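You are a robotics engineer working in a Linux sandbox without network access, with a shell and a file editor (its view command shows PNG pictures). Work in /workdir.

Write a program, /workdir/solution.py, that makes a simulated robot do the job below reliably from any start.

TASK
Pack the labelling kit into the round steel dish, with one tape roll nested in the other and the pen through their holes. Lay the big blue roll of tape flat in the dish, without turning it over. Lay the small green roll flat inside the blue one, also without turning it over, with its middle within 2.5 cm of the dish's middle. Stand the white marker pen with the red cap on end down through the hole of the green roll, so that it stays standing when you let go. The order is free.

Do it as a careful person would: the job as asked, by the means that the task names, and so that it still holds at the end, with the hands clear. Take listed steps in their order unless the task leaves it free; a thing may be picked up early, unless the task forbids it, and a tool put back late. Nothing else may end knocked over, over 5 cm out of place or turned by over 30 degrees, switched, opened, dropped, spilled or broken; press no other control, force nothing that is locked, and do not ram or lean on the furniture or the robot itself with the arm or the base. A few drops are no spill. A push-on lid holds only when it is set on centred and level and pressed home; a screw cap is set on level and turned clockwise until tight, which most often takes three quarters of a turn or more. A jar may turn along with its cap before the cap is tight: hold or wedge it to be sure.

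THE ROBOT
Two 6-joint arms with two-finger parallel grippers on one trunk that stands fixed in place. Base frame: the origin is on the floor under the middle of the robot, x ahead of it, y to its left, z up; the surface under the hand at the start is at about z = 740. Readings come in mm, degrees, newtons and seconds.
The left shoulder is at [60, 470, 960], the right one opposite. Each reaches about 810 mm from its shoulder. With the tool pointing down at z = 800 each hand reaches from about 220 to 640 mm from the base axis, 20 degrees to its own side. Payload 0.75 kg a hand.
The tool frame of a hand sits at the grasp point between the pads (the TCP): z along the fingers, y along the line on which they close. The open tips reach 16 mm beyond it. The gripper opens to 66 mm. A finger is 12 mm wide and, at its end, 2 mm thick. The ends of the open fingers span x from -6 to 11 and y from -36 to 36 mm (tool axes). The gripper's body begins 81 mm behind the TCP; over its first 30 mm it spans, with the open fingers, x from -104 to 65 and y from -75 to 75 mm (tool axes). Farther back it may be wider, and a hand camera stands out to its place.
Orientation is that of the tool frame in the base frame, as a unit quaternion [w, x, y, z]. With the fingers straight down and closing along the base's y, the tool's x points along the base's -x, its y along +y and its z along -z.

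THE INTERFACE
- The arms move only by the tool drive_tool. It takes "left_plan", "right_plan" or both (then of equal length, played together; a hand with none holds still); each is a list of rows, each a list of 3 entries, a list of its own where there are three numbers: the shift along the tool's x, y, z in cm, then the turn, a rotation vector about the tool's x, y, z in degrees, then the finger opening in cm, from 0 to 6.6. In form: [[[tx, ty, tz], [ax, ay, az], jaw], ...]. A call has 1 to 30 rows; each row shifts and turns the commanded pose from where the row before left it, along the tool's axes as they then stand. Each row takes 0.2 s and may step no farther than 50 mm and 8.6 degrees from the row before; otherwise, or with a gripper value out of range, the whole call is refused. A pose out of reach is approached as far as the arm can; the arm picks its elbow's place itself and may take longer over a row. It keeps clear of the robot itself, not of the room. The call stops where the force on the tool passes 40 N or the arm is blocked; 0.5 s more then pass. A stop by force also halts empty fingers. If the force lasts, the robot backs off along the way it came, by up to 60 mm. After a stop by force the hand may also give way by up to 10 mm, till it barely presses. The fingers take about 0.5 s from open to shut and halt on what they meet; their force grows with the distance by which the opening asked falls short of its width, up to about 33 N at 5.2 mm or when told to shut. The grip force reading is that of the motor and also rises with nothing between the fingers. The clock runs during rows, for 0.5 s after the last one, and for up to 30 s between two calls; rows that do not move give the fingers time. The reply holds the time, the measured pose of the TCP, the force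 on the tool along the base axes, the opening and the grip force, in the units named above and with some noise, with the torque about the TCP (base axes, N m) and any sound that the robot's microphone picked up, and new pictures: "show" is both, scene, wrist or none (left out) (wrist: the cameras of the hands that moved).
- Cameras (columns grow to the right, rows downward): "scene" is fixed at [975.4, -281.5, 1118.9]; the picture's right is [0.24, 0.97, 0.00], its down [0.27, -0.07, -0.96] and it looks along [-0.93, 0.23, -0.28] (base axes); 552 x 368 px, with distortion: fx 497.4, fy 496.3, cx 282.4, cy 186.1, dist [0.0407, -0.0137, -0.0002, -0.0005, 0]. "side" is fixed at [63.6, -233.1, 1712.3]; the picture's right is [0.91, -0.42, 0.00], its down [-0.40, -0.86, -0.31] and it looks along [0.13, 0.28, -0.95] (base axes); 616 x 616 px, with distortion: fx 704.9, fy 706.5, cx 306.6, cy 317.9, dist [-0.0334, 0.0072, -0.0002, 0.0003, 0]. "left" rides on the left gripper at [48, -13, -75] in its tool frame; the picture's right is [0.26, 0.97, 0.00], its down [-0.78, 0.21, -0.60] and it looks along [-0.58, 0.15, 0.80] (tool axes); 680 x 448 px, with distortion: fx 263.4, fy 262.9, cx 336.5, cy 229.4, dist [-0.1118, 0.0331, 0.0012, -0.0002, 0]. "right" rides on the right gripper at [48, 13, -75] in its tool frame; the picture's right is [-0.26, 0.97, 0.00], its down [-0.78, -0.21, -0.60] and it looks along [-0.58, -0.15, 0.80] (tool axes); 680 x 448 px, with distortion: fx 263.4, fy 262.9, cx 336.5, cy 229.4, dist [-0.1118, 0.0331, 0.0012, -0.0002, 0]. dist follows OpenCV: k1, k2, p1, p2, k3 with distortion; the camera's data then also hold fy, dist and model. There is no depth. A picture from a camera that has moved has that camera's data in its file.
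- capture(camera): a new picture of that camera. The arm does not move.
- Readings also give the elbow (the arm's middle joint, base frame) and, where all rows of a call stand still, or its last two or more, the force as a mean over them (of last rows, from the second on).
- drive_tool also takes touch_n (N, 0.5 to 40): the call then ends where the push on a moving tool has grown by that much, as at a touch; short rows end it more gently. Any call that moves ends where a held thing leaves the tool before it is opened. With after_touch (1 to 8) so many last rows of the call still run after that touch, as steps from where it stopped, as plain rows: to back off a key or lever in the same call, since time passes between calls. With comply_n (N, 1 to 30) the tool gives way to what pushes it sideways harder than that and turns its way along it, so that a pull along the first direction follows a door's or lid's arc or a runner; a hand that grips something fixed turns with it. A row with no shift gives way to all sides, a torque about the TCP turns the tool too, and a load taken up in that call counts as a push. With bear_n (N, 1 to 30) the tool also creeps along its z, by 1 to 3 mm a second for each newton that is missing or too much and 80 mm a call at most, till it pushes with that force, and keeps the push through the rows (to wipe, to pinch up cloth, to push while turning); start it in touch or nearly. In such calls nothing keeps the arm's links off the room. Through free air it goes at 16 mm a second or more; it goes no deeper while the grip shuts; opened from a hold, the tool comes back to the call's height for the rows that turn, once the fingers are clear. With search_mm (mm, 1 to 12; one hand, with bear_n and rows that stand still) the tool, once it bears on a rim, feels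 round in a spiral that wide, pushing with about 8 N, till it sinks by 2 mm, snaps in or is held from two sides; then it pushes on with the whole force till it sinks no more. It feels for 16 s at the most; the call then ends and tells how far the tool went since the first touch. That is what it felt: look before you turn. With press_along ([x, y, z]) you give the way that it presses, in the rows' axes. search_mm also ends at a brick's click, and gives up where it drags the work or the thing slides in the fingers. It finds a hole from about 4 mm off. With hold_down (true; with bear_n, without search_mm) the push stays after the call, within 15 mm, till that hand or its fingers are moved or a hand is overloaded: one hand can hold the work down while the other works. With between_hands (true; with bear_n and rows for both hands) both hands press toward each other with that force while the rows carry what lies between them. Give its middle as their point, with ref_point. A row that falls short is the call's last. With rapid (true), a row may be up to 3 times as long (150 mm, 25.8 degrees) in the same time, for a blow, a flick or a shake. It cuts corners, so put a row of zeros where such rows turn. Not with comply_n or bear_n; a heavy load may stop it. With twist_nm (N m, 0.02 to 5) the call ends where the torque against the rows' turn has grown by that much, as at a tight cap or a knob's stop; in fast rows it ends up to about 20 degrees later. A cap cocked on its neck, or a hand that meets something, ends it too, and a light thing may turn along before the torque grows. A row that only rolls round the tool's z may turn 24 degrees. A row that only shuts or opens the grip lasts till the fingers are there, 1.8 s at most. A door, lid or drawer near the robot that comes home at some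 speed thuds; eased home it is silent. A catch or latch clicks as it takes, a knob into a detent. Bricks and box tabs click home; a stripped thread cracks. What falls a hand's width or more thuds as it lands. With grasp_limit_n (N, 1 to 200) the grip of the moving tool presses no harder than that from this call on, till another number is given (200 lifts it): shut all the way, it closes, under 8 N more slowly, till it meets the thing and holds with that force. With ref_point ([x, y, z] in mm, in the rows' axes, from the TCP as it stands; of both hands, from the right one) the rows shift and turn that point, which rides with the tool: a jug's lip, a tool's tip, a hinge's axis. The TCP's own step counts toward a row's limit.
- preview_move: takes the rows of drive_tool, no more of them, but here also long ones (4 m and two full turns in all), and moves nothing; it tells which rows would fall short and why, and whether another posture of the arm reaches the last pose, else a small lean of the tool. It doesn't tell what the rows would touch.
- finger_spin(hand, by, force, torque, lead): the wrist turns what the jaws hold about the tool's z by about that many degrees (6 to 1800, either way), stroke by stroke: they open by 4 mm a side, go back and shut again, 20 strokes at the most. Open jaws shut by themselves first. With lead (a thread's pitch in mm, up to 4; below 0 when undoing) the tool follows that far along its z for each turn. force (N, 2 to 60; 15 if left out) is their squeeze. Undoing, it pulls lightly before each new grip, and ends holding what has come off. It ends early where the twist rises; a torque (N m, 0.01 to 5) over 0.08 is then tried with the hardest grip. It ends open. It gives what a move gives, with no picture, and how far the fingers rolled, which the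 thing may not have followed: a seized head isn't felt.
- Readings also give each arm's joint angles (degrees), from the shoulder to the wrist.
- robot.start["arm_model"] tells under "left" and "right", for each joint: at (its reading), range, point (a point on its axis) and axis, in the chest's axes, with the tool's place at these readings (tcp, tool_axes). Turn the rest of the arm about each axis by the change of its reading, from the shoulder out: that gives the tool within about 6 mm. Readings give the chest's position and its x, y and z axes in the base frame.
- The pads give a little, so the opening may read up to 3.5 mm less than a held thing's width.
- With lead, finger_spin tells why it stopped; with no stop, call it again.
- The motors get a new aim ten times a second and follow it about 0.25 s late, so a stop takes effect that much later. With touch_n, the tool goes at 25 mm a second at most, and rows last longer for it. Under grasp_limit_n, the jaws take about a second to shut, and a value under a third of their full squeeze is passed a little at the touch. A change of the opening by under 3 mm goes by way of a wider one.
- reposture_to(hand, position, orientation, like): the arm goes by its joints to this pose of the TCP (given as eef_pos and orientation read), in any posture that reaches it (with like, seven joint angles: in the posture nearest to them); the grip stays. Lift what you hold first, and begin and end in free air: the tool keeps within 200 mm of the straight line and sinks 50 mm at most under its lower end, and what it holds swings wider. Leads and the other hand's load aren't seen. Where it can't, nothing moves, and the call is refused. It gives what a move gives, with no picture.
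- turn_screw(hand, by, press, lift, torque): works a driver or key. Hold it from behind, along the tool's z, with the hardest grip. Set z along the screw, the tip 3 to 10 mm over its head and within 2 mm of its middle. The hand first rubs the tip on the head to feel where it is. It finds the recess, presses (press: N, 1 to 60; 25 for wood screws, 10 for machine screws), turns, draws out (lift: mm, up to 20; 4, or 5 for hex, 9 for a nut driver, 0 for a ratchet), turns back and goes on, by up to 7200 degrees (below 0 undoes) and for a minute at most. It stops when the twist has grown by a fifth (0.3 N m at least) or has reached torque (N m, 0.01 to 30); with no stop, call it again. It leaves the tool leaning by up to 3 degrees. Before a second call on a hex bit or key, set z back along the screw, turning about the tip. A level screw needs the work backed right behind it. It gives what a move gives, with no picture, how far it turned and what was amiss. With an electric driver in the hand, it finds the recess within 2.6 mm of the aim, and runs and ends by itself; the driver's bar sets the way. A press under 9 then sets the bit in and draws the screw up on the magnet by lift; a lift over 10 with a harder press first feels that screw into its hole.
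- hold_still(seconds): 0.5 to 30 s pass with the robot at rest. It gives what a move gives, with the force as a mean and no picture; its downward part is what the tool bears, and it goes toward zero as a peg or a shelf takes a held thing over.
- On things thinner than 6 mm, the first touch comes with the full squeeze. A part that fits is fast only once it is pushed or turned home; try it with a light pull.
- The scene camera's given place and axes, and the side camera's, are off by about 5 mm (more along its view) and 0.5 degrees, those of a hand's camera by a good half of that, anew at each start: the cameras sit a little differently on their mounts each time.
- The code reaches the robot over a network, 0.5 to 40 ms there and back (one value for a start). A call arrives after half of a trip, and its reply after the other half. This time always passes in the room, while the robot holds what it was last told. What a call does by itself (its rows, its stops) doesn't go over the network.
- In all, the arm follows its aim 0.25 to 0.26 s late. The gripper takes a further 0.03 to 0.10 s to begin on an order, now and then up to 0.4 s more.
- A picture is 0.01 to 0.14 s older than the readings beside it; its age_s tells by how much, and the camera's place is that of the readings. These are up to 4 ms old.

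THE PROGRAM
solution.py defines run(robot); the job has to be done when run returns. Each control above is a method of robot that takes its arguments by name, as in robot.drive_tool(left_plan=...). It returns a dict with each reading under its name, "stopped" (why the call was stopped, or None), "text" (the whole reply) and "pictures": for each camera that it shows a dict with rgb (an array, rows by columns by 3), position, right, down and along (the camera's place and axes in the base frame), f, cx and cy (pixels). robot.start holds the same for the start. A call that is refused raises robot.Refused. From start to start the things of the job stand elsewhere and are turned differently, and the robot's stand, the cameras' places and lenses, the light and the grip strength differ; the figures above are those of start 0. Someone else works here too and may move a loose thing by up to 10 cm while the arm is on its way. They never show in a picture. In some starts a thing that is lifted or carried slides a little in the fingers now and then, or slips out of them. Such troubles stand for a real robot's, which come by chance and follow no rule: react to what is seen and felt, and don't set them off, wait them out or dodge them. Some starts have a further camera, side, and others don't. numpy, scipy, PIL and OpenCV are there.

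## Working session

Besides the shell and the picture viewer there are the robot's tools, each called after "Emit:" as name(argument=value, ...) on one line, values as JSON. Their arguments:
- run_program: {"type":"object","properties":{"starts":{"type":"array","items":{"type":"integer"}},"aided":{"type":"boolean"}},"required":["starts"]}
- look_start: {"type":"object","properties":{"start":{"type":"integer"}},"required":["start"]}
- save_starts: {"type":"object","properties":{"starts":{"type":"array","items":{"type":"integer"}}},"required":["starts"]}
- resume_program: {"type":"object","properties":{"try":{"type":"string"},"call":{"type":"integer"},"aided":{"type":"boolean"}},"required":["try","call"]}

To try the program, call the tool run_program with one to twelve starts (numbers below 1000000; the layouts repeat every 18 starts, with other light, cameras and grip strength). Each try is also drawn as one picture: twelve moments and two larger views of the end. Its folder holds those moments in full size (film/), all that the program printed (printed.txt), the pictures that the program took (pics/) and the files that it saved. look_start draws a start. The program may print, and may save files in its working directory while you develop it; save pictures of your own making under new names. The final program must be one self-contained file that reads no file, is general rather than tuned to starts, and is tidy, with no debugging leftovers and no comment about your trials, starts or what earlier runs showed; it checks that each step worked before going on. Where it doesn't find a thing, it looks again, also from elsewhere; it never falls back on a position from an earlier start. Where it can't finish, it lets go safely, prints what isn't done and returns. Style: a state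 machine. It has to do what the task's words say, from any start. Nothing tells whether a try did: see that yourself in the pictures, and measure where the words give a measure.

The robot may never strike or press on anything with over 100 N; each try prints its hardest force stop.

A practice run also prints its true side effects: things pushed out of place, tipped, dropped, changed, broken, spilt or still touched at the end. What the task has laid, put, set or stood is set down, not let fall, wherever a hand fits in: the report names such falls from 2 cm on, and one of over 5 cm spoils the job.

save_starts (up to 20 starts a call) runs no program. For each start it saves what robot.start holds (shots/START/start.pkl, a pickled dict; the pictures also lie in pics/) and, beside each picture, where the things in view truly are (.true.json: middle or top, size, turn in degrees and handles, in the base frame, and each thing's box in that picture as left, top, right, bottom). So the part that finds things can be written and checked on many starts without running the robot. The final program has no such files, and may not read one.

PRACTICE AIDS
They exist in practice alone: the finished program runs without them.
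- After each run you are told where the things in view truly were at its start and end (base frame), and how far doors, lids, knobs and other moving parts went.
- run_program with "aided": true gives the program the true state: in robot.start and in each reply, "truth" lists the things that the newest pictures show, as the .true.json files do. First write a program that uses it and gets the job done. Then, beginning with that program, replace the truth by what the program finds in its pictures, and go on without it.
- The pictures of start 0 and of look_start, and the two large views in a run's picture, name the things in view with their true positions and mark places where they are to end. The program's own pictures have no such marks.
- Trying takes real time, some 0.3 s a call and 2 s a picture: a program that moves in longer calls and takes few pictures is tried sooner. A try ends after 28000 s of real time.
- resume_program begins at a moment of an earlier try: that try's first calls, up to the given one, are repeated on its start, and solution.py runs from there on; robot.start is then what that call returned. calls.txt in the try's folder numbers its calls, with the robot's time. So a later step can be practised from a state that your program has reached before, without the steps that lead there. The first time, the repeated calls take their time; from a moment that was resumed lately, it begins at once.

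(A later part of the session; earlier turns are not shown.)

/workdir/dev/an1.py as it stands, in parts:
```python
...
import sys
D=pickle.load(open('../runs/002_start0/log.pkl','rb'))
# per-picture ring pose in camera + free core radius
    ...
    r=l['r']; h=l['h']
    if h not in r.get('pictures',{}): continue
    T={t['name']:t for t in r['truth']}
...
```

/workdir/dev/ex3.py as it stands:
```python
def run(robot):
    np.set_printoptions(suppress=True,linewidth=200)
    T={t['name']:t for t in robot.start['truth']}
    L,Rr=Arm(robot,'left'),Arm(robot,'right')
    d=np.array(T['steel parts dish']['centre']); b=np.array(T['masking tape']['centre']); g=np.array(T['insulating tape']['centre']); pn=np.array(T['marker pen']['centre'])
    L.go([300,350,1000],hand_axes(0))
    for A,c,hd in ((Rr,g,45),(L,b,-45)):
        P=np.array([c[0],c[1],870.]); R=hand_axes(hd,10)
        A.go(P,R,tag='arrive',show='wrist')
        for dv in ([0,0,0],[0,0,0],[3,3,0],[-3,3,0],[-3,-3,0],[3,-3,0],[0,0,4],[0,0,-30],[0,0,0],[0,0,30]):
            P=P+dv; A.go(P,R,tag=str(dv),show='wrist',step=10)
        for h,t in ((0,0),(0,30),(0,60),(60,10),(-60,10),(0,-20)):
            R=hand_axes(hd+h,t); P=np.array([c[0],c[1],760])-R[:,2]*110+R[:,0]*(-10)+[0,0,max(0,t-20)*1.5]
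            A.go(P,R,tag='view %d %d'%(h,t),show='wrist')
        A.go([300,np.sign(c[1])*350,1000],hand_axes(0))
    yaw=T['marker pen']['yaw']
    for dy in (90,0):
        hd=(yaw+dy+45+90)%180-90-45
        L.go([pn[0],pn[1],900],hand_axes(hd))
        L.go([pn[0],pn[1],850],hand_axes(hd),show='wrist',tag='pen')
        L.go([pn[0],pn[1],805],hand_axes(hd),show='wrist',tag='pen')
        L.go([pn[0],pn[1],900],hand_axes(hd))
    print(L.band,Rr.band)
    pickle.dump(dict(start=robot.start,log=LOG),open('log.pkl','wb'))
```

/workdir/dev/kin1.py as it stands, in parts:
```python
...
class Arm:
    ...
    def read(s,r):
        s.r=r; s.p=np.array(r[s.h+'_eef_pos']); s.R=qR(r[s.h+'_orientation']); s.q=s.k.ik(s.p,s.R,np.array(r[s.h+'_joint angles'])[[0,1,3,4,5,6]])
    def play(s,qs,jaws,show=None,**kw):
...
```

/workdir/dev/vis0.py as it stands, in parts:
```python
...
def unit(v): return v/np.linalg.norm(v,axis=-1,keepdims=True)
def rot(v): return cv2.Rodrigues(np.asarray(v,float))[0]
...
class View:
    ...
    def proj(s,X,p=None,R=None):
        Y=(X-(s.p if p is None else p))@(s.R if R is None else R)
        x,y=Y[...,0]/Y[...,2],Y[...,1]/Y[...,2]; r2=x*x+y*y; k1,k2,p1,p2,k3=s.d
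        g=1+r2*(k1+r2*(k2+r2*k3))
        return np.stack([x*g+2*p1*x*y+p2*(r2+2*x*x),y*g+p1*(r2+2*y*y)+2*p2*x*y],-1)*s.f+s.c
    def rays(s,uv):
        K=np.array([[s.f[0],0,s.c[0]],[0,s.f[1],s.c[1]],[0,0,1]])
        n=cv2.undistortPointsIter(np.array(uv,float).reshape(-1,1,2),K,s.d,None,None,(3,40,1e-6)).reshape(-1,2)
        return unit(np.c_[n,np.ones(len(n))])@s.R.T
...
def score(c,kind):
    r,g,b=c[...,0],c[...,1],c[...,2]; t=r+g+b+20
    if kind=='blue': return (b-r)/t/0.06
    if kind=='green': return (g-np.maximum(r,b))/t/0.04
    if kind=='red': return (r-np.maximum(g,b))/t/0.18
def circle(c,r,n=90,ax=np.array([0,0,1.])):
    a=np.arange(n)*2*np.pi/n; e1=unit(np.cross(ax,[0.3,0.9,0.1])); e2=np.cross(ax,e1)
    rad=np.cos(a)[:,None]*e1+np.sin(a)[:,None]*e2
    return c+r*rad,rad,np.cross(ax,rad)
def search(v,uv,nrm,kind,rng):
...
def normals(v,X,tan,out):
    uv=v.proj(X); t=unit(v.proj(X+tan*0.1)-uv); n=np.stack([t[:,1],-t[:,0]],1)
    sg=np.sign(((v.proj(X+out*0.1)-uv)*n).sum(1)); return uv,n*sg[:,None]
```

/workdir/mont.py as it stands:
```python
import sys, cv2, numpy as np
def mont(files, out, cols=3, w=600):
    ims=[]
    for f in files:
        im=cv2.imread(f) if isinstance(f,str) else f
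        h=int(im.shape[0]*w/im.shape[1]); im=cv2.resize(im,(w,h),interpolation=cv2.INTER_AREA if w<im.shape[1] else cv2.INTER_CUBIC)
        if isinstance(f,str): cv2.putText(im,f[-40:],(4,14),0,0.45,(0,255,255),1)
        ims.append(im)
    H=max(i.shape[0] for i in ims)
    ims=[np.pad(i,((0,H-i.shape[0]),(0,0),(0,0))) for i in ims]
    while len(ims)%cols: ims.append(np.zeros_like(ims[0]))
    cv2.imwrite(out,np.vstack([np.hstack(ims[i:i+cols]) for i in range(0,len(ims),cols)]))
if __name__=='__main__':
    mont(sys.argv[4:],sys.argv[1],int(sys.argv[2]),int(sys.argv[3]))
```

```bash
cd /workdir/dev; cat > an2.py <<'E'
from vis0 import *
import sys
np.set_printoptions(suppress=True,linewidth=200)
D=pickle.load(open(sys.argv[1]+'/log.pkl','rb'))
for i,l in enumerate(D['log']):
    r=l['r']; h=l['h']
    if h not in r.get('pictures',{}) or l['tag']=='pen': continue
    T={t['name']:t for t in r['truth']}
    for name,kind,Ro,Rc,H in((('masking tape','blue',56,41.3,25),) if h=='left' else (('insulating tape','green',31,20.4,19),)):
        if name not in T: continue
        v=View(r['pictures'][h]); c=np.array(T[name]['centre']); c[2]=740+H
        m=(score(v.rgb,kind)>1).astype(np.uint8); n,lab,st,cen=cv2.connectedComponentsWithStats(m)
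        uv=v.proj(c)
        cand=[k for k in range(1,n) if st[k,4]>1000 and np.linalg.norm(cen[k]-uv)<60]
        if not cand: continue
        k=cand[0]; cc=st[k,:2]+st[k,2:4]/2; d=v.rays(cc)[0]; c0=v.p+d*(c[2]-v.p[2])/d[2]
        x=np.r_[c0,0,0]
        def pts(x):
            ax=rot([x[3],x[4],0])[:,2]
            A,rad,tan=circle(x[:3],Ro,120,ax); B,_,_=circle(x[:3],Rc,120,ax)
            return np.r_[A,B],np.r_[tan,tan],np.r_[rad,-rad],np.r_[((v.p-A)*rad).sum(1)<0,np.ones(120,bool)]
        for rng in (14,10,6,3,2):
            X,tan,out,vis=pts(x); uv,nr=normals(v,X,tan,out); q,g=search(v,uv,nr,kind,rng); g&=vis
            def f(x):
                return np.r_[((v.proj(pts(x)[0][g])-q[g])*nr[g]).sum(1),x[3:5]/(0.02 if rng>6 else 1)]
            s=least_squares(f,x,loss='soft_l1',f_scale=0.3,x_scale=[1,1,1,.01,.01]); x=s.x
        ax=rot([x[3],x[4],0])[:,2]
        w=np.degrees(np.cross(ax,[0,0,1]))
        tcp=np.array(r[h+'_eef_pos']); W=rot(np.radians(w))
        print(i,l['tag'].replace(' ','').ljust(10),h[0],g.sum(),'%.2f'%np.median(np.abs(s.fun)),'w',w[:2].round(1),'corr',(tcp+W@(x[:3]-tcp)-c).round(1),'| miss',(tcp-l['p']).round(1),(l['q1']-l['qm']).round(1))
E
python3 an2.py ../runs/004_start3; python3 an2.py ../runs/004_start9
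```

```text
1 arrive     r 200 0.06 w [1.  0.4] corr [-1.4  0.8 -2.9] | miss [ 0.3 -0.2  0.1] [ 0.2  0.  -0.1 -0.5  0.1  0.5]
2 [0,0,0]    r 200 0.06 w [1.1 0.1] corr [-0.9  1.  -2.7] | miss [ 0.5 -0.1  0.3] [ 0.2  0.1 -0.1 -0.5  0.2  0.6]
3 [0,0,0]    r 200 0.05 w [1.  0.3] corr [-1.2  0.7 -2.8] | miss [-1.4  1.3  0.3] [-0.2  0.   0.  -0.1 -0.2 -0.2]
4 [3,3,0]    r 202 0.05 w [1.  0.3] corr [-1.2  1.1 -2.9] | miss [0.2 1.4 2. ] [-0.1  0.2  0.2 -0.2 -0.1  0. ]
5 [-3,3,0]   r 201 0.07 w [1.2 0.3] corr [-1.4  0.9 -2.9] | miss [-1.4  0.3 -0.7] [-0.2 -0.  -0.1  0.1 -0.  -0.2]
6 [-3,-3,0]  r 200 0.07 w [0.9 0.3] corr [-1.2  0.5 -2.8] | miss [-1.4  1.1 -0.8] [-0.1 -0.  -0.2 -0.4  0.2  0.2]
7 [3,-3,0]   r 200 0.07 w [0.9 0.2] corr [-1.   0.3 -2.7] | miss [ 0.7 -1.   0.5] [ 0.2  0.1 -0.1  0.   0.1  0.2]
8 [0,0,4]    r 200 0.06 w [1.  0.2] corr [-1.2  0.5 -2.7] | miss [-0.5  1.2 -1. ] [-0.  -0.3  0.2 -0.5 -0.2  0.1]
9 [0,0,-30]  r 201 0.07 w [0.9 0.3] corr [-1.1  0.6 -2.9] | miss [-0.2  0.4  0.9] [-0.   0.1  0.  -0.1 -0.1  0.4]
10 [0,0,0]    r 201 0.06 w [0.7 0.3] corr [-1.1  0.3 -3.1] | miss [-0.1  0.9  0.6] [-0.   0.   0.1 -0.2 -0.  -0. ]
11 [0,0,30]   r 200 0.06 w [1.1 0.1] corr [-0.7  1.1 -2.6] | miss [-0.4 -0.1  0.3] [ 0.   0.1 -0.1 -0.1  0.1 -0.1]
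12 view00     r 217 0.05 w [1.3 0.9] corr [-1.8  0.1 -2.5] | miss [ 0.9 -0.5 -0.1] [ 0.  -0.1  0.1  0.3  0.1 -0.2]
13 view030    r 190 0.06 w [ 0.1 -0.6] corr [-0.3  1.5 -3. ] | miss [0.5 0.5 2. ] [ 0.1  0.3 -0.1 -1.3  0.1  1.1]
14 view060    r 187 0.05 w [-1.1 -0.5] corr [ 0.4  4.2 -2.4] | miss [ 9.4 15.2 -0.4] [ -18.8    4.5    5.2  133.1  -62.1 -148.2]
15 view6010   r 196 0.06 w [1.2 0.4] corr [ 0.7 -0.8 -2.5] | miss [ -4.9  -5.9 -17.3] [ 0.3 -2.1 -0.5  0.3 -0.   0. ]
16 view-6010  r 198 0.05 w [0.3 0.4] corr [-0.3  1.2 -2.4] | miss [-4.2 -4.7 -9.8] [ 0.2 -0.7 -1.1 -0.   0.7  0.2]
17 view0-20   r 240 0.06 w [1.1 1.2] corr [-2.3 -1.4 -1.4] | miss [ -1.7  -3.8 -10.9] [ 0.2 -1.1 -0.5  0.1  0.3 -0.1]
19 arrive     l 213 0.11 w [-2.7 -3.1] corr [ 8.3  2.1 -4.3] | miss [-1.6 -2.1  2.2] [-0.2  0.4  0.  -0.7 -0.2  0.3]
20 [0,0,0]    l 214 0.11 w [-2.8 -3.1] corr [ 8.3  2.1 -4.2] | miss [-0.1 -0.7  1.6] [ 0.   0.3  0.  -0.4 -0.1  0. ]
21 [0,0,0]    l 214 0.10 w [-2.7 -3.1] corr [ 8.2  2.1 -4.5] | miss [ 0.1 -0.8 -0.9] [ 0.  -0.2 -0.  -0.3  0.3  0.3]
22 [3,3,0]    l 214 0.12 w [-2.7 -3.1] corr [ 8.   2.1 -4.2] | miss [-1.1 -0.6 -0.4] [ 0.   0.  -0.2 -0.5  0.1  0.5]
23 [-3,3,0]   l 213 0.10 w [-2.6 -3.1] corr [ 7.8  2.  -4.3] | miss [-0.2 -1.2  1. ] [ 0.1  0.1  0.1 -0.8 -0.2  0.3]
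24 [-3,-3,0]  l 212 0.10 w [-2.7 -3.1] corr [ 8.3  2.2 -4.1] | miss [0.2 0.1 0.1] [ 0.2 -0.   0.  -0.5 -0.   0.6]
25 [3,-3,0]   l 214 0.10 w [-2.6 -3.2] corr [ 8.3  1.9 -4. ] | miss [-0.5  0.3  1.2] [ 0.2  0.3 -0.1 -0.5 -0.1  0.5]
26 [0,0,4]    l 214 0.10 w [-2.7 -3. ] corr [ 8.3  2.1 -4.3] | miss [-0.7 -1.4  1.3] [-0.1  0.2 -0.  -0.4  0.   0.4]
27 [0,0,-30]  l 213 0.11 w [-2.6 -3.1] corr [ 7.8  1.9 -4.2] | miss [-0.4  0.5  0.7] [ 0.3  0.2 -0.2 -0.8  0.   0.9]
28 [0,0,0]    l 214 0.12 w [-2.6 -3.1] corr [ 7.7  1.6 -4.3] | miss [-0.5 -0.9 -0.6] [ 0.1 -0.2  0.1 -0.8 -0.   1. ]
29 [0,0,30]   l 214 0.11 w [-2.7 -3.1] corr [ 8.1  1.9 -4.3] | miss [-1.1 -1.  -0.4] [-0.  -0.1 -0.  -0.5 -0.1  0.5]
30 view00     l 240 0.13 w [-2.9 -2.8] corr [ 8.2  3.4 -3.3] | miss [-1.6 -0.8 -0.8] [-0.2  0.  -0.3 -0.1  0.2 -0.1]
31 view030    l 197 0.06 w [-0.7 -3.3] corr [ 5.3 -7.3 -4.3] | miss [ 0.8 -2.5  2. ] [ 0.2  0.1  0.1 -3.1 -0.2  3.1]
32 view060    l 169 0.07 w [1.6 3.4] corr [23.9 -9.1 13.3] | miss [  4.  -12.6   1.7] [ -33.7    7.1    0.9  119.4  -75.3 -146.6]
33 view6010   l 203 0.11 w [-2.9 -2.2] corr [ 9.8 10.8 -3. ] | miss [-3.2  4.6 -9.3] [ 0.3 -1.  -0.9  0.   0.7 -0.1]
34 view-6010  l 210 0.09 w [-2.3 -3. ] corr [ 1.6 -3.3 -2.7] | miss [-0.4  2.6 -4.3] [ 0.6 -0.8 -0.1 -0.5 -0.1  0.6]
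35 view0-20   l 238 0.14 w [-3.2 -2.3] corr [ 8.5  5.1 -1. ] | miss [-1.8  0.  -3.5] [-0.1 -0.3 -0.3 -0.1  0.3  0.2]
1 arrive     r 199 0.08 w [-2.1 -1.6] corr [1.9 3.1 1.6] | miss [ 0.3  0.  -0.1] [ 0.3 -0.1  0.1 -0.7 -0.   0.6]
2 [0,0,0]    r 198 0.06 w [-2.3 -1.4] corr [1.5 3.  1.3] | miss [ 0.8 -0.5  0. ] [ 0.2 -0.   0.  -0.1  0.1  0.1]
3 [0,0,0]    r 199 0.07 w [-2.2 -1.6] corr [1.8 2.9 1.4] | miss [-1.1  0.9 -0.1] [-0.1 -0.   0.  -0.3 -0.2  0.3]
4 [3,3,0]    r 201 0.07 w [-2.1 -1.7] corr [1.7 3.5 1.4] | miss [0.2 1.2 0.8] [-0.1  0.   0.2 -0.1 -0.1  0.1]
5 [-3,3,0]   r 201 0.06 w [-2.2 -1.6] corr [1.1 3.  1.3] | miss [ 1.   0.4 -0.5] [-0.  -0.2  0.1  0.1  0.3  0.1]
6 [-3,-3,0]  r 199 0.07 w [-2.3 -1.6] corr [1.5 2.7 1.3] | miss [-0.3  0.5  0.3] [ 0.   0.1 -0.  -0.3  0.   0.4]
7 [3,-3,0]   r 199 0.07 w [-2.2 -1.6] corr [2.  3.  1.3] | miss [-0.9 -0.6 -0.7] [ 0.   0.  -0.2  0.   0.1  0.2]
8 [0,0,4]    r 200 0.07 w [-2.3 -1.5] corr [1.7 3.2 1.4] | miss [0.7 0.1 1.2] [ 0.1  0.1  0.2 -0.1 -0.2 -0. ]
9 [0,0,-30]  r 199 0.08 w [-2.1 -1.6] corr [2.3 2.1 1.8] | miss [-0.5 -0.2  1.4] [ 0.   0.4 -0.2 -0.1 -0.   0.1]
10 [0,0,0]    r 199 0.06 w [-2.1 -1.5] corr [2.  2.2 1.4] | miss [-0.4 -0.2  0.2] [-0.1  0.1 -0.1  0.3  0.  -0.5]
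11 [0,0,30]   r 199 0.07 w [-2.3 -1.6] corr [2.  3.4 1.2] | miss [1.2 0.5 2.1] [ 0.1  0.2  0.2 -0.3 -0.1  0.6]
12 view00     r 211 0.07 w [-2.  -1.4] corr [-0.3  4.9 -0. ] | miss [-0.8  0.3 -1.7] [-0.1 -0.3  0.  -0.1 -0.1 -0.3]
13 view030    r 190 0.07 w [-2.7 -1.2] corr [ 6.9 -4.   3.3] | miss [0.4 1.3 1.9] [ 0.1  0.3  0.1 -1.1 -0.2  0.8]
14 view060    r 183 0.07 w [-2.2 -1.4] corr [ 13.  -14.5   5.7] | miss [0.7 2.3 2.8] [-0.4  0.2  0.1 -0.2 -0.6  0.1]
15 view6010   r 196 0.05 w [-2.2 -1. ] corr [-0.8  4.5  2.1] | miss [-1.  -1.2 -1.4] [ 0.  -0.1 -0.2  0.2  0.  -0.4]
16 view-6010  r 196 0.06 w [-2.3 -1.3] corr [ 1.  -1.7 -0.1] | miss [ 1.  -0.8 -0.7] [ 0.2 -0.2  0.1  0.   0.  -0.3]
17 view0-20   r 240 0.08 w [-2.1 -0.2] corr [-5.4  6.5 -1.8] | miss [ 0.3  0.4 -0.7] [-0.1 -0.3  0.3  0.1 -0.2 -0.1]
19 arrive     l 210 0.11 w [-1.5 -0.4] corr [ 4.3  2.4 -1.7] | miss [-0.9 -2.   2.3] [-0.   0.4  0.  -0.9 -0.1  0.6]
20 [0,0,0]    l 211 0.12 w [-1.5 -0.5] corr [ 4.2  2.3 -1.8] | miss [ 0.2 -0.9  1.1] [ 0.2  0.1  0.1 -0.8 -0.   0.6]
21 [0,0,0]    l 211 0.12 w [-1.5 -0.6] corr [ 4.7  2.3 -1.9] | miss [-0.8 -0.8  0.6] [ 0.1  0.2 -0.1 -0.6  0.1  0.6]
22 [3,3,0]    l 212 0.11 w [-1.4 -0.5] corr [ 4.1  2.6 -1.9] | miss [-0.4 -0.5  0.6] [ 0.2  0.1  0.  -0.7 -0.1  0.7]
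23 [-3,3,0]   l 211 0.11 w [-1.5 -0.6] corr [ 3.9  2.4 -1.8] | miss [-0.8 -1.6  1.2] [-0.1  0.3 -0.1 -0.7  0.2  0.3]
24 [-3,-3,0]  l 211 0.11 w [-1.4 -0.5] corr [ 4.1  2.1 -1.7] | miss [-0.8 -0.2  0.7] [ 0.1  0.2 -0.1 -0.5 -0.1  0.3]
25 [3,-3,0]   l 212 0.12 w [-1.5 -0.6] corr [ 4.4  1.9 -1.9] | miss [-0.6 -0.7 -0.9] [ 0.1 -0.2 -0.  -0.6  0.1  0.4]
26 [0,0,4]    l 212 0.11 w [-1.5 -0.6] corr [ 4.5  2.3 -1.7] | miss [-0.7  0.2 -0.3] [ 0.3  0.1 -0.2 -0.7  0.2  0.6]
27 [0,0,-30]  l 211 0.12 w [-1.5 -0.5] corr [ 3.9  2.3 -1.8] | miss [-0.3 -1.6  0.6] [-0.2 -0.1  0.3 -0.3 -0.3 -0.2]
28 [0,0,0]    l 210 0.11 w [-1.4 -0.5] corr [ 3.9  2.4 -1.7] | miss [-1.  -1.3 -0.3] [ 0.  -0.1  0.  -0.9  0.   1.1]
29 [0,0,30]   l 211 0.10 w [-1.5 -0.5] corr [ 4.3  2.1 -1.9] | miss [-0.1 -1.4  0.8] [ 0.1  0.   0.2 -0.7 -0.1  0.5]
30 view00     l 238 0.15 w [-1.1 -1.1] corr [ 5.4  3.5 -1.6] | miss [ 0.5 -1.8  1.1] [-0.1 -0.1  0.4 -0.3 -0.2 -0.1]
31 view030    l 191 0.07 w [-2.1  0.6] corr [ 0.4 -1.7 -2.6] | miss [ 0.1 -1.   1.3] [ 0.1  0.2  0.1 -1.2 -0.2  0.9]
32 view6010   l 211 0.14 w [-1.3 -0.5] corr [ 4.2  4.4 -1.2] | miss [-0.8 -0.4 -0.3] [-0.2  0.1 -0.2  0.   0.2 -0.4]
33 view-6010  l 207 0.11 w [-1.1 -0.2] corr [ 1.3 -0.4 -1.3] | miss [-2.8 -0.5 -1.2] [ 0.1 -0.1 -0.3 -0.9 -0.1  0.6]
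34 view0-20   l 238 0.15 w [-0.1 -1.6] corr [ 6.4  5.6 -0.9] | miss [-0.2 -1.   0.4] [-0.1 -0.1  0.2 -0.1 -0.1 -0. ]
```

```bash
cd /workdir/dev; cat > an3.py <<'E'
from vis0 import *
import sys; sys.path.insert(0,'..')
out=[]
for run in ('004_start9','002_start0'):
  D=pickle.load(open('../runs/'+run+'/log.pkl','rb'))
  for i,l in enumerate(D['log']):
    if not(l['tag']=='pen' or (run[2]=='2' and i in(11,12,13))): continue
    r=l['r']; v=View(r['pictures']['left']); t=[t for t in r['truth'] if t['name']=='marker pen'][0]
    a=np.radians(t['yaw']); d=np.array([np.cos(a),np.sin(a),0]); c=np.array(t['centre'])
    e=unit(np.cross(d,v.p-c))
    S,U=np.meshgrid(np.arange(-85,85,.1),np.arange(-17,17,.1))
    X=c+S[...,None]*d+U[...,None]*e
    uv=v.proj(X).astype(np.float32); im=cv2.remap(v.rgb,uv[...,0],uv[...,1],cv2.INTER_CUBIC).clip(0,255).astype(np.uint8)[...,::-1].copy()
    for k in range(0,1700,100): cv2.line(im,(k,0),(k,15),(0,0,0),1)
    for k in range(0,340,50): cv2.line(im,(0,k),(15,k),(0,0,0),1)
    cv2.putText(im,'%s %d cam s=%.0f h=%.0f'%(run,i,(v.p-c)@d,np.linalg.norm(np.cross(v.p-c,d))),(20,40),0,.7,(255,0,0),2)
    out.append(im)
cv2.imwrite('../v/a.png',np.vstack([out[k] for k in (0,1,2,3,6)]))
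E
python3 an3.py
```

```text
(no output)
```

View /workdir/v/a.png

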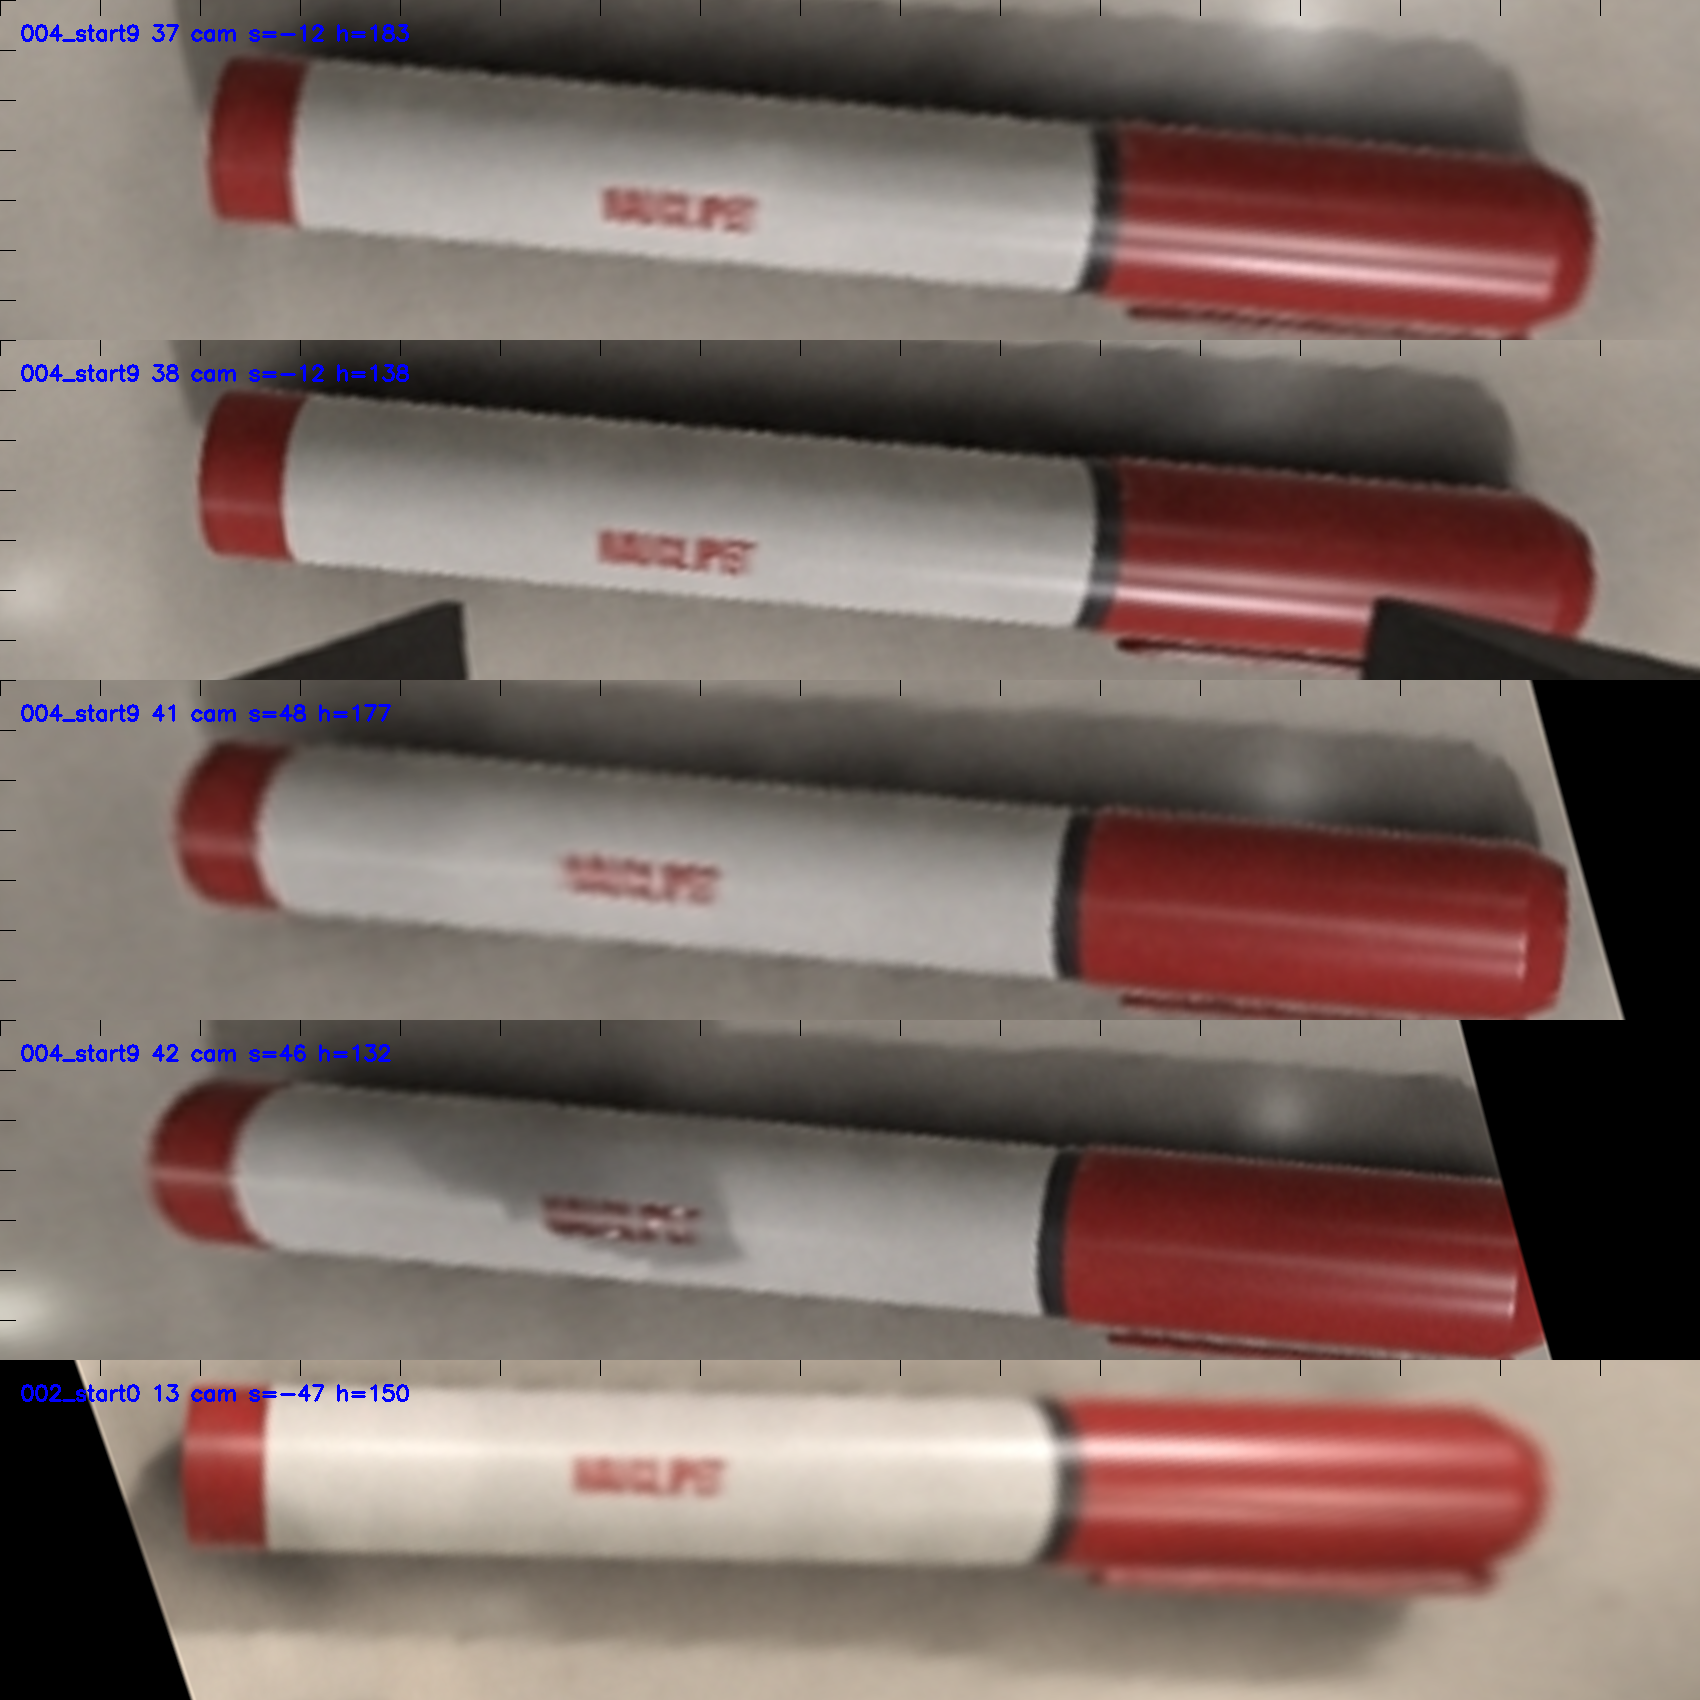

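```bash
cd /workdir/dev; cat > an4.py <<'E'
from vis0 import *
import sys; sys.path.insert(0,'..')
from mont import mont
out=[]
def rect(v,z,x0,x1,y0,y1,res,grid):
    Y,X=np.meshgrid(np.arange(y0,y1,res),np.arange(x0,x1,res))
    P=np.stack([X,Y,np.full_like(X,z,dtype=float)],-1)
    uv=v.proj(P).astype(np.float32); im=cv2.remap(v.rgb,uv[...,0],uv[...,1],cv2.INTER_CUBIC)
    return im
for s,c in((0,'side'),(3,'side'),(6,'side'),(2,'scene'),(12,'scene'),(1,'scene')):
    v=View(pickle.load(open(f'../shots/{s}/start.pkl','rb'))['pictures'][c])
    im=(255*(rect(v,833,50,300,-200,200,1,50).clip(0,255)/255)**0.6).astype(np.uint8)[...,::-1].copy()
    for x in range(50,300,10): cv2.line(im,(0,x-50),(30 if x%50==0 else 10,x-50),(0,255,255),1)
    out.append(im)
D=pickle.load(open('../runs/002_start0/log.pkl','rb'))
for i in (22,23,18):
    v=View(D['log'][i]['r']['pictures']['right'])
    im=rect(v,782,184,384,-215,-15,0.33,50).clip(0,255).astype(np.uint8)[...,::-1].copy()
    for x in range(0,606,30): cv2.line(im,(x,300),(x,306),(0,255,255),1)
    out.append(im)
mont(out,'../v/a.png',3,600)
E
python3 an4.py
```

```text
(no output)
```

View /workdir/v/a.png

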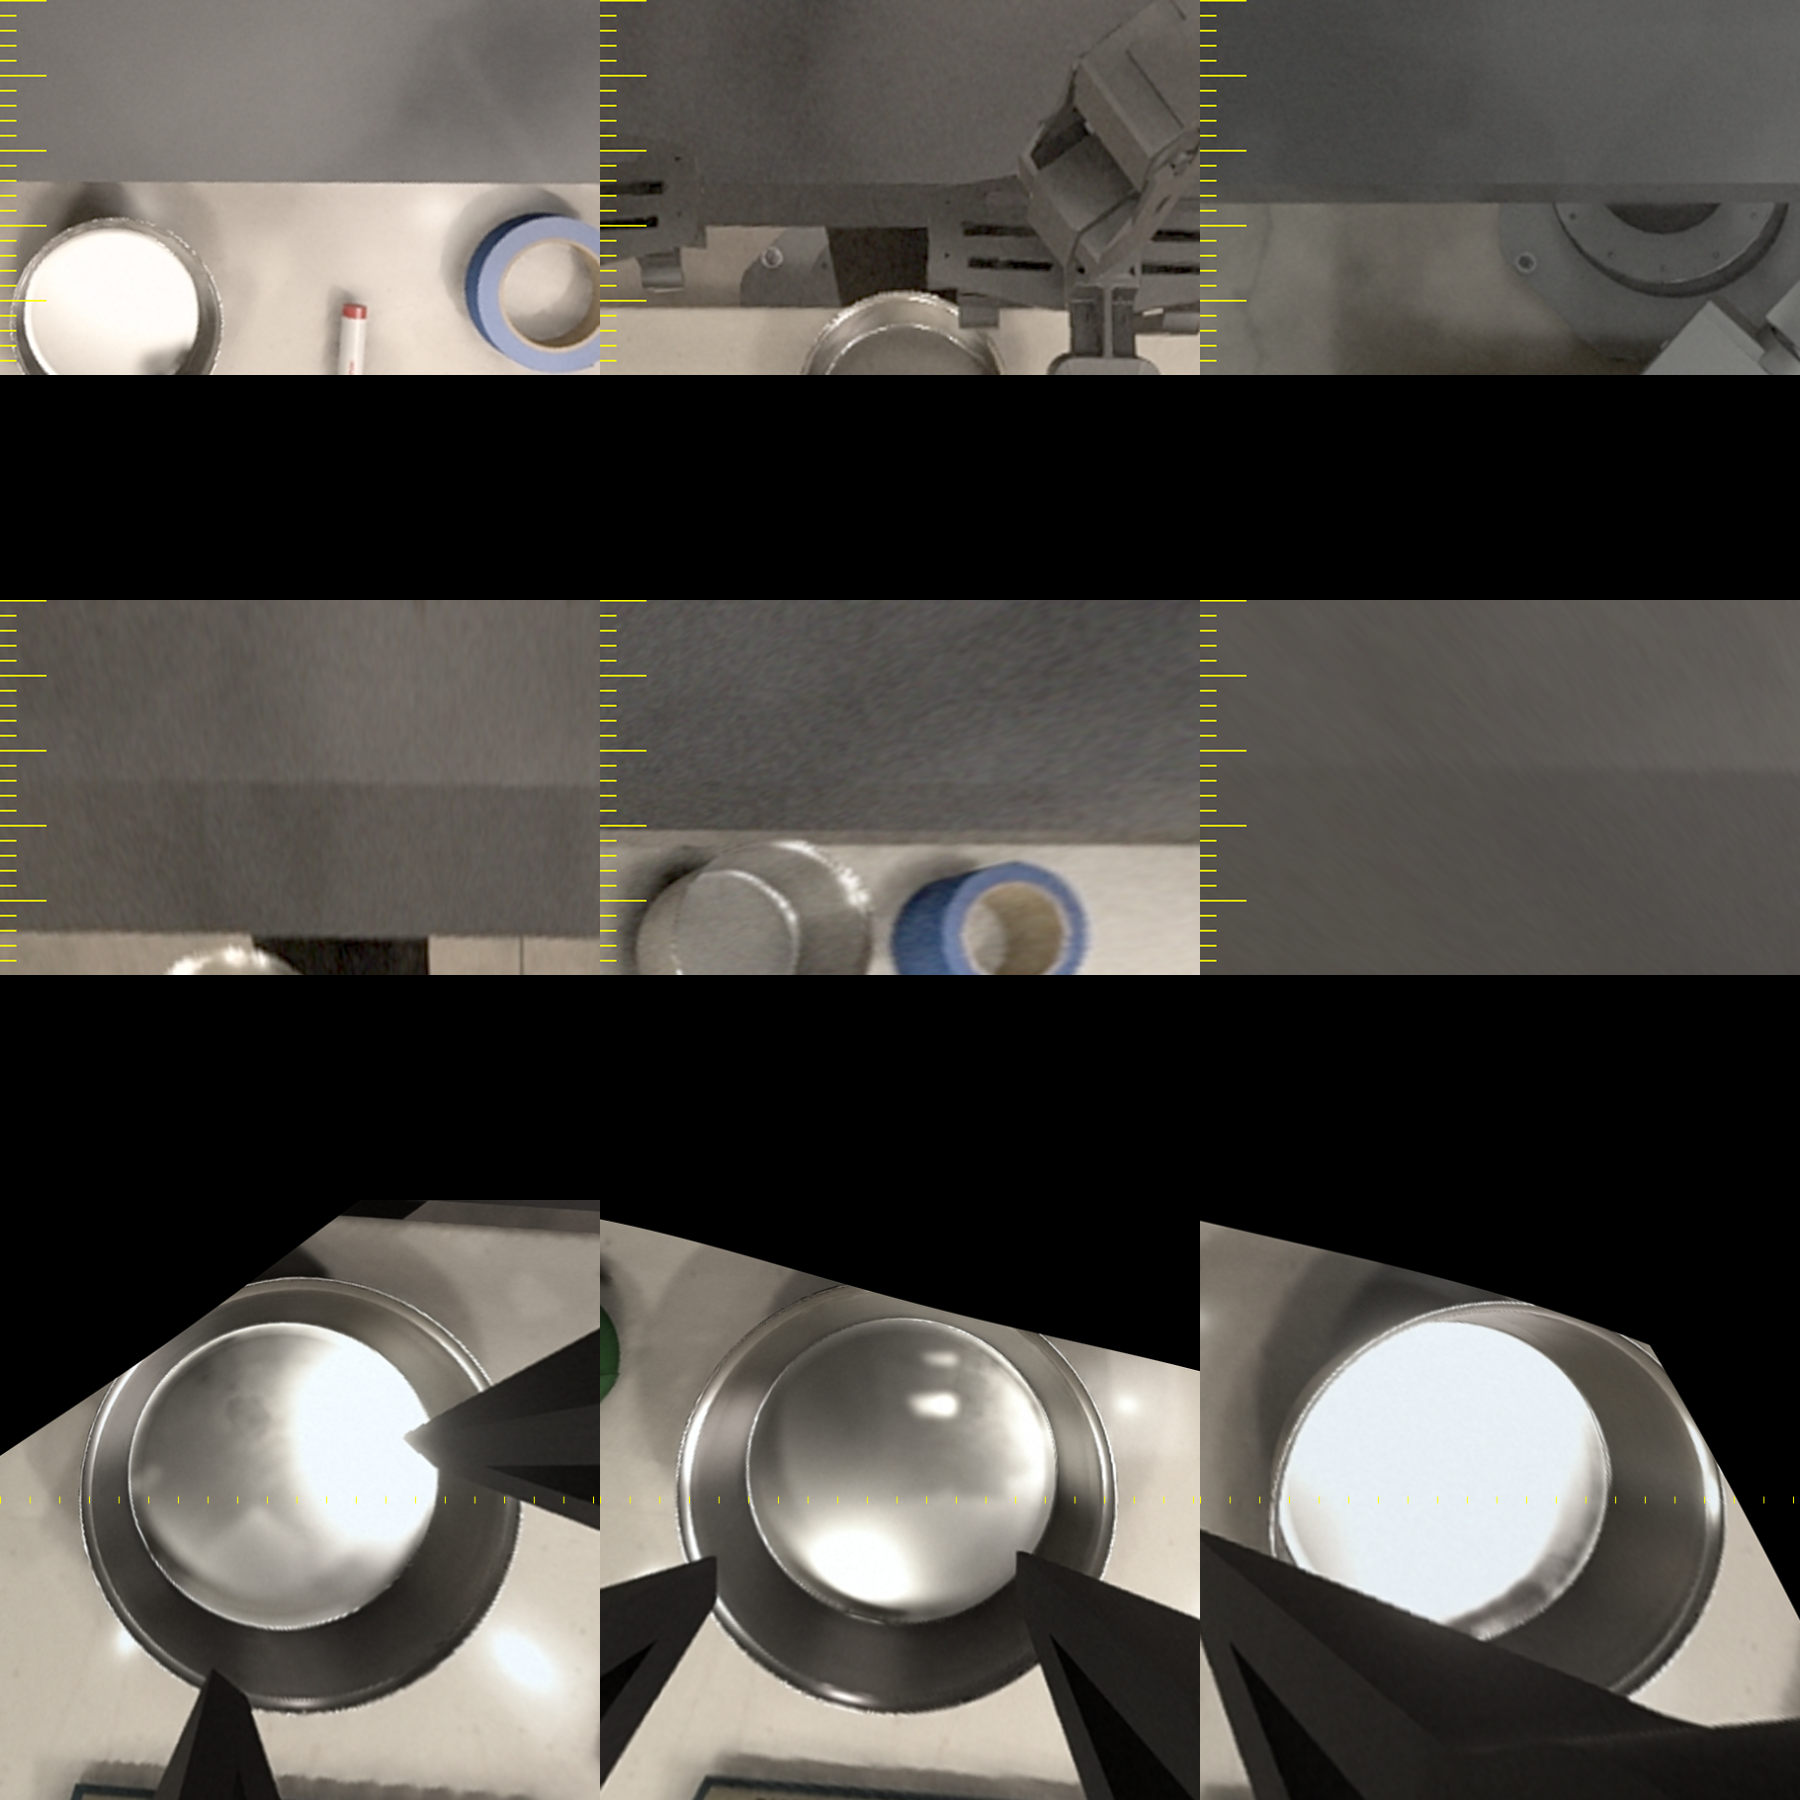

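```bash
cd /workdir/dev; cat > an5.py <<'E'
from vis0 import *
import sys; sys.path.insert(0,'..')
from mont import mont
out=[]
for h in ('left','right'):
  for s in (2,5,9):
    v=View(pickle.load(open(f'../shots/{s}/start.pkl','rb'))['pictures'][h])
    im=(255*(v.rgb[130:290,200:480]/255)**0.5).astype(np.uint8)[...,::-1].copy()
    out.append(im)
mont(out,'../v/a.png',2,900)
E
python3 an5.py
```

```text
(no output)
```

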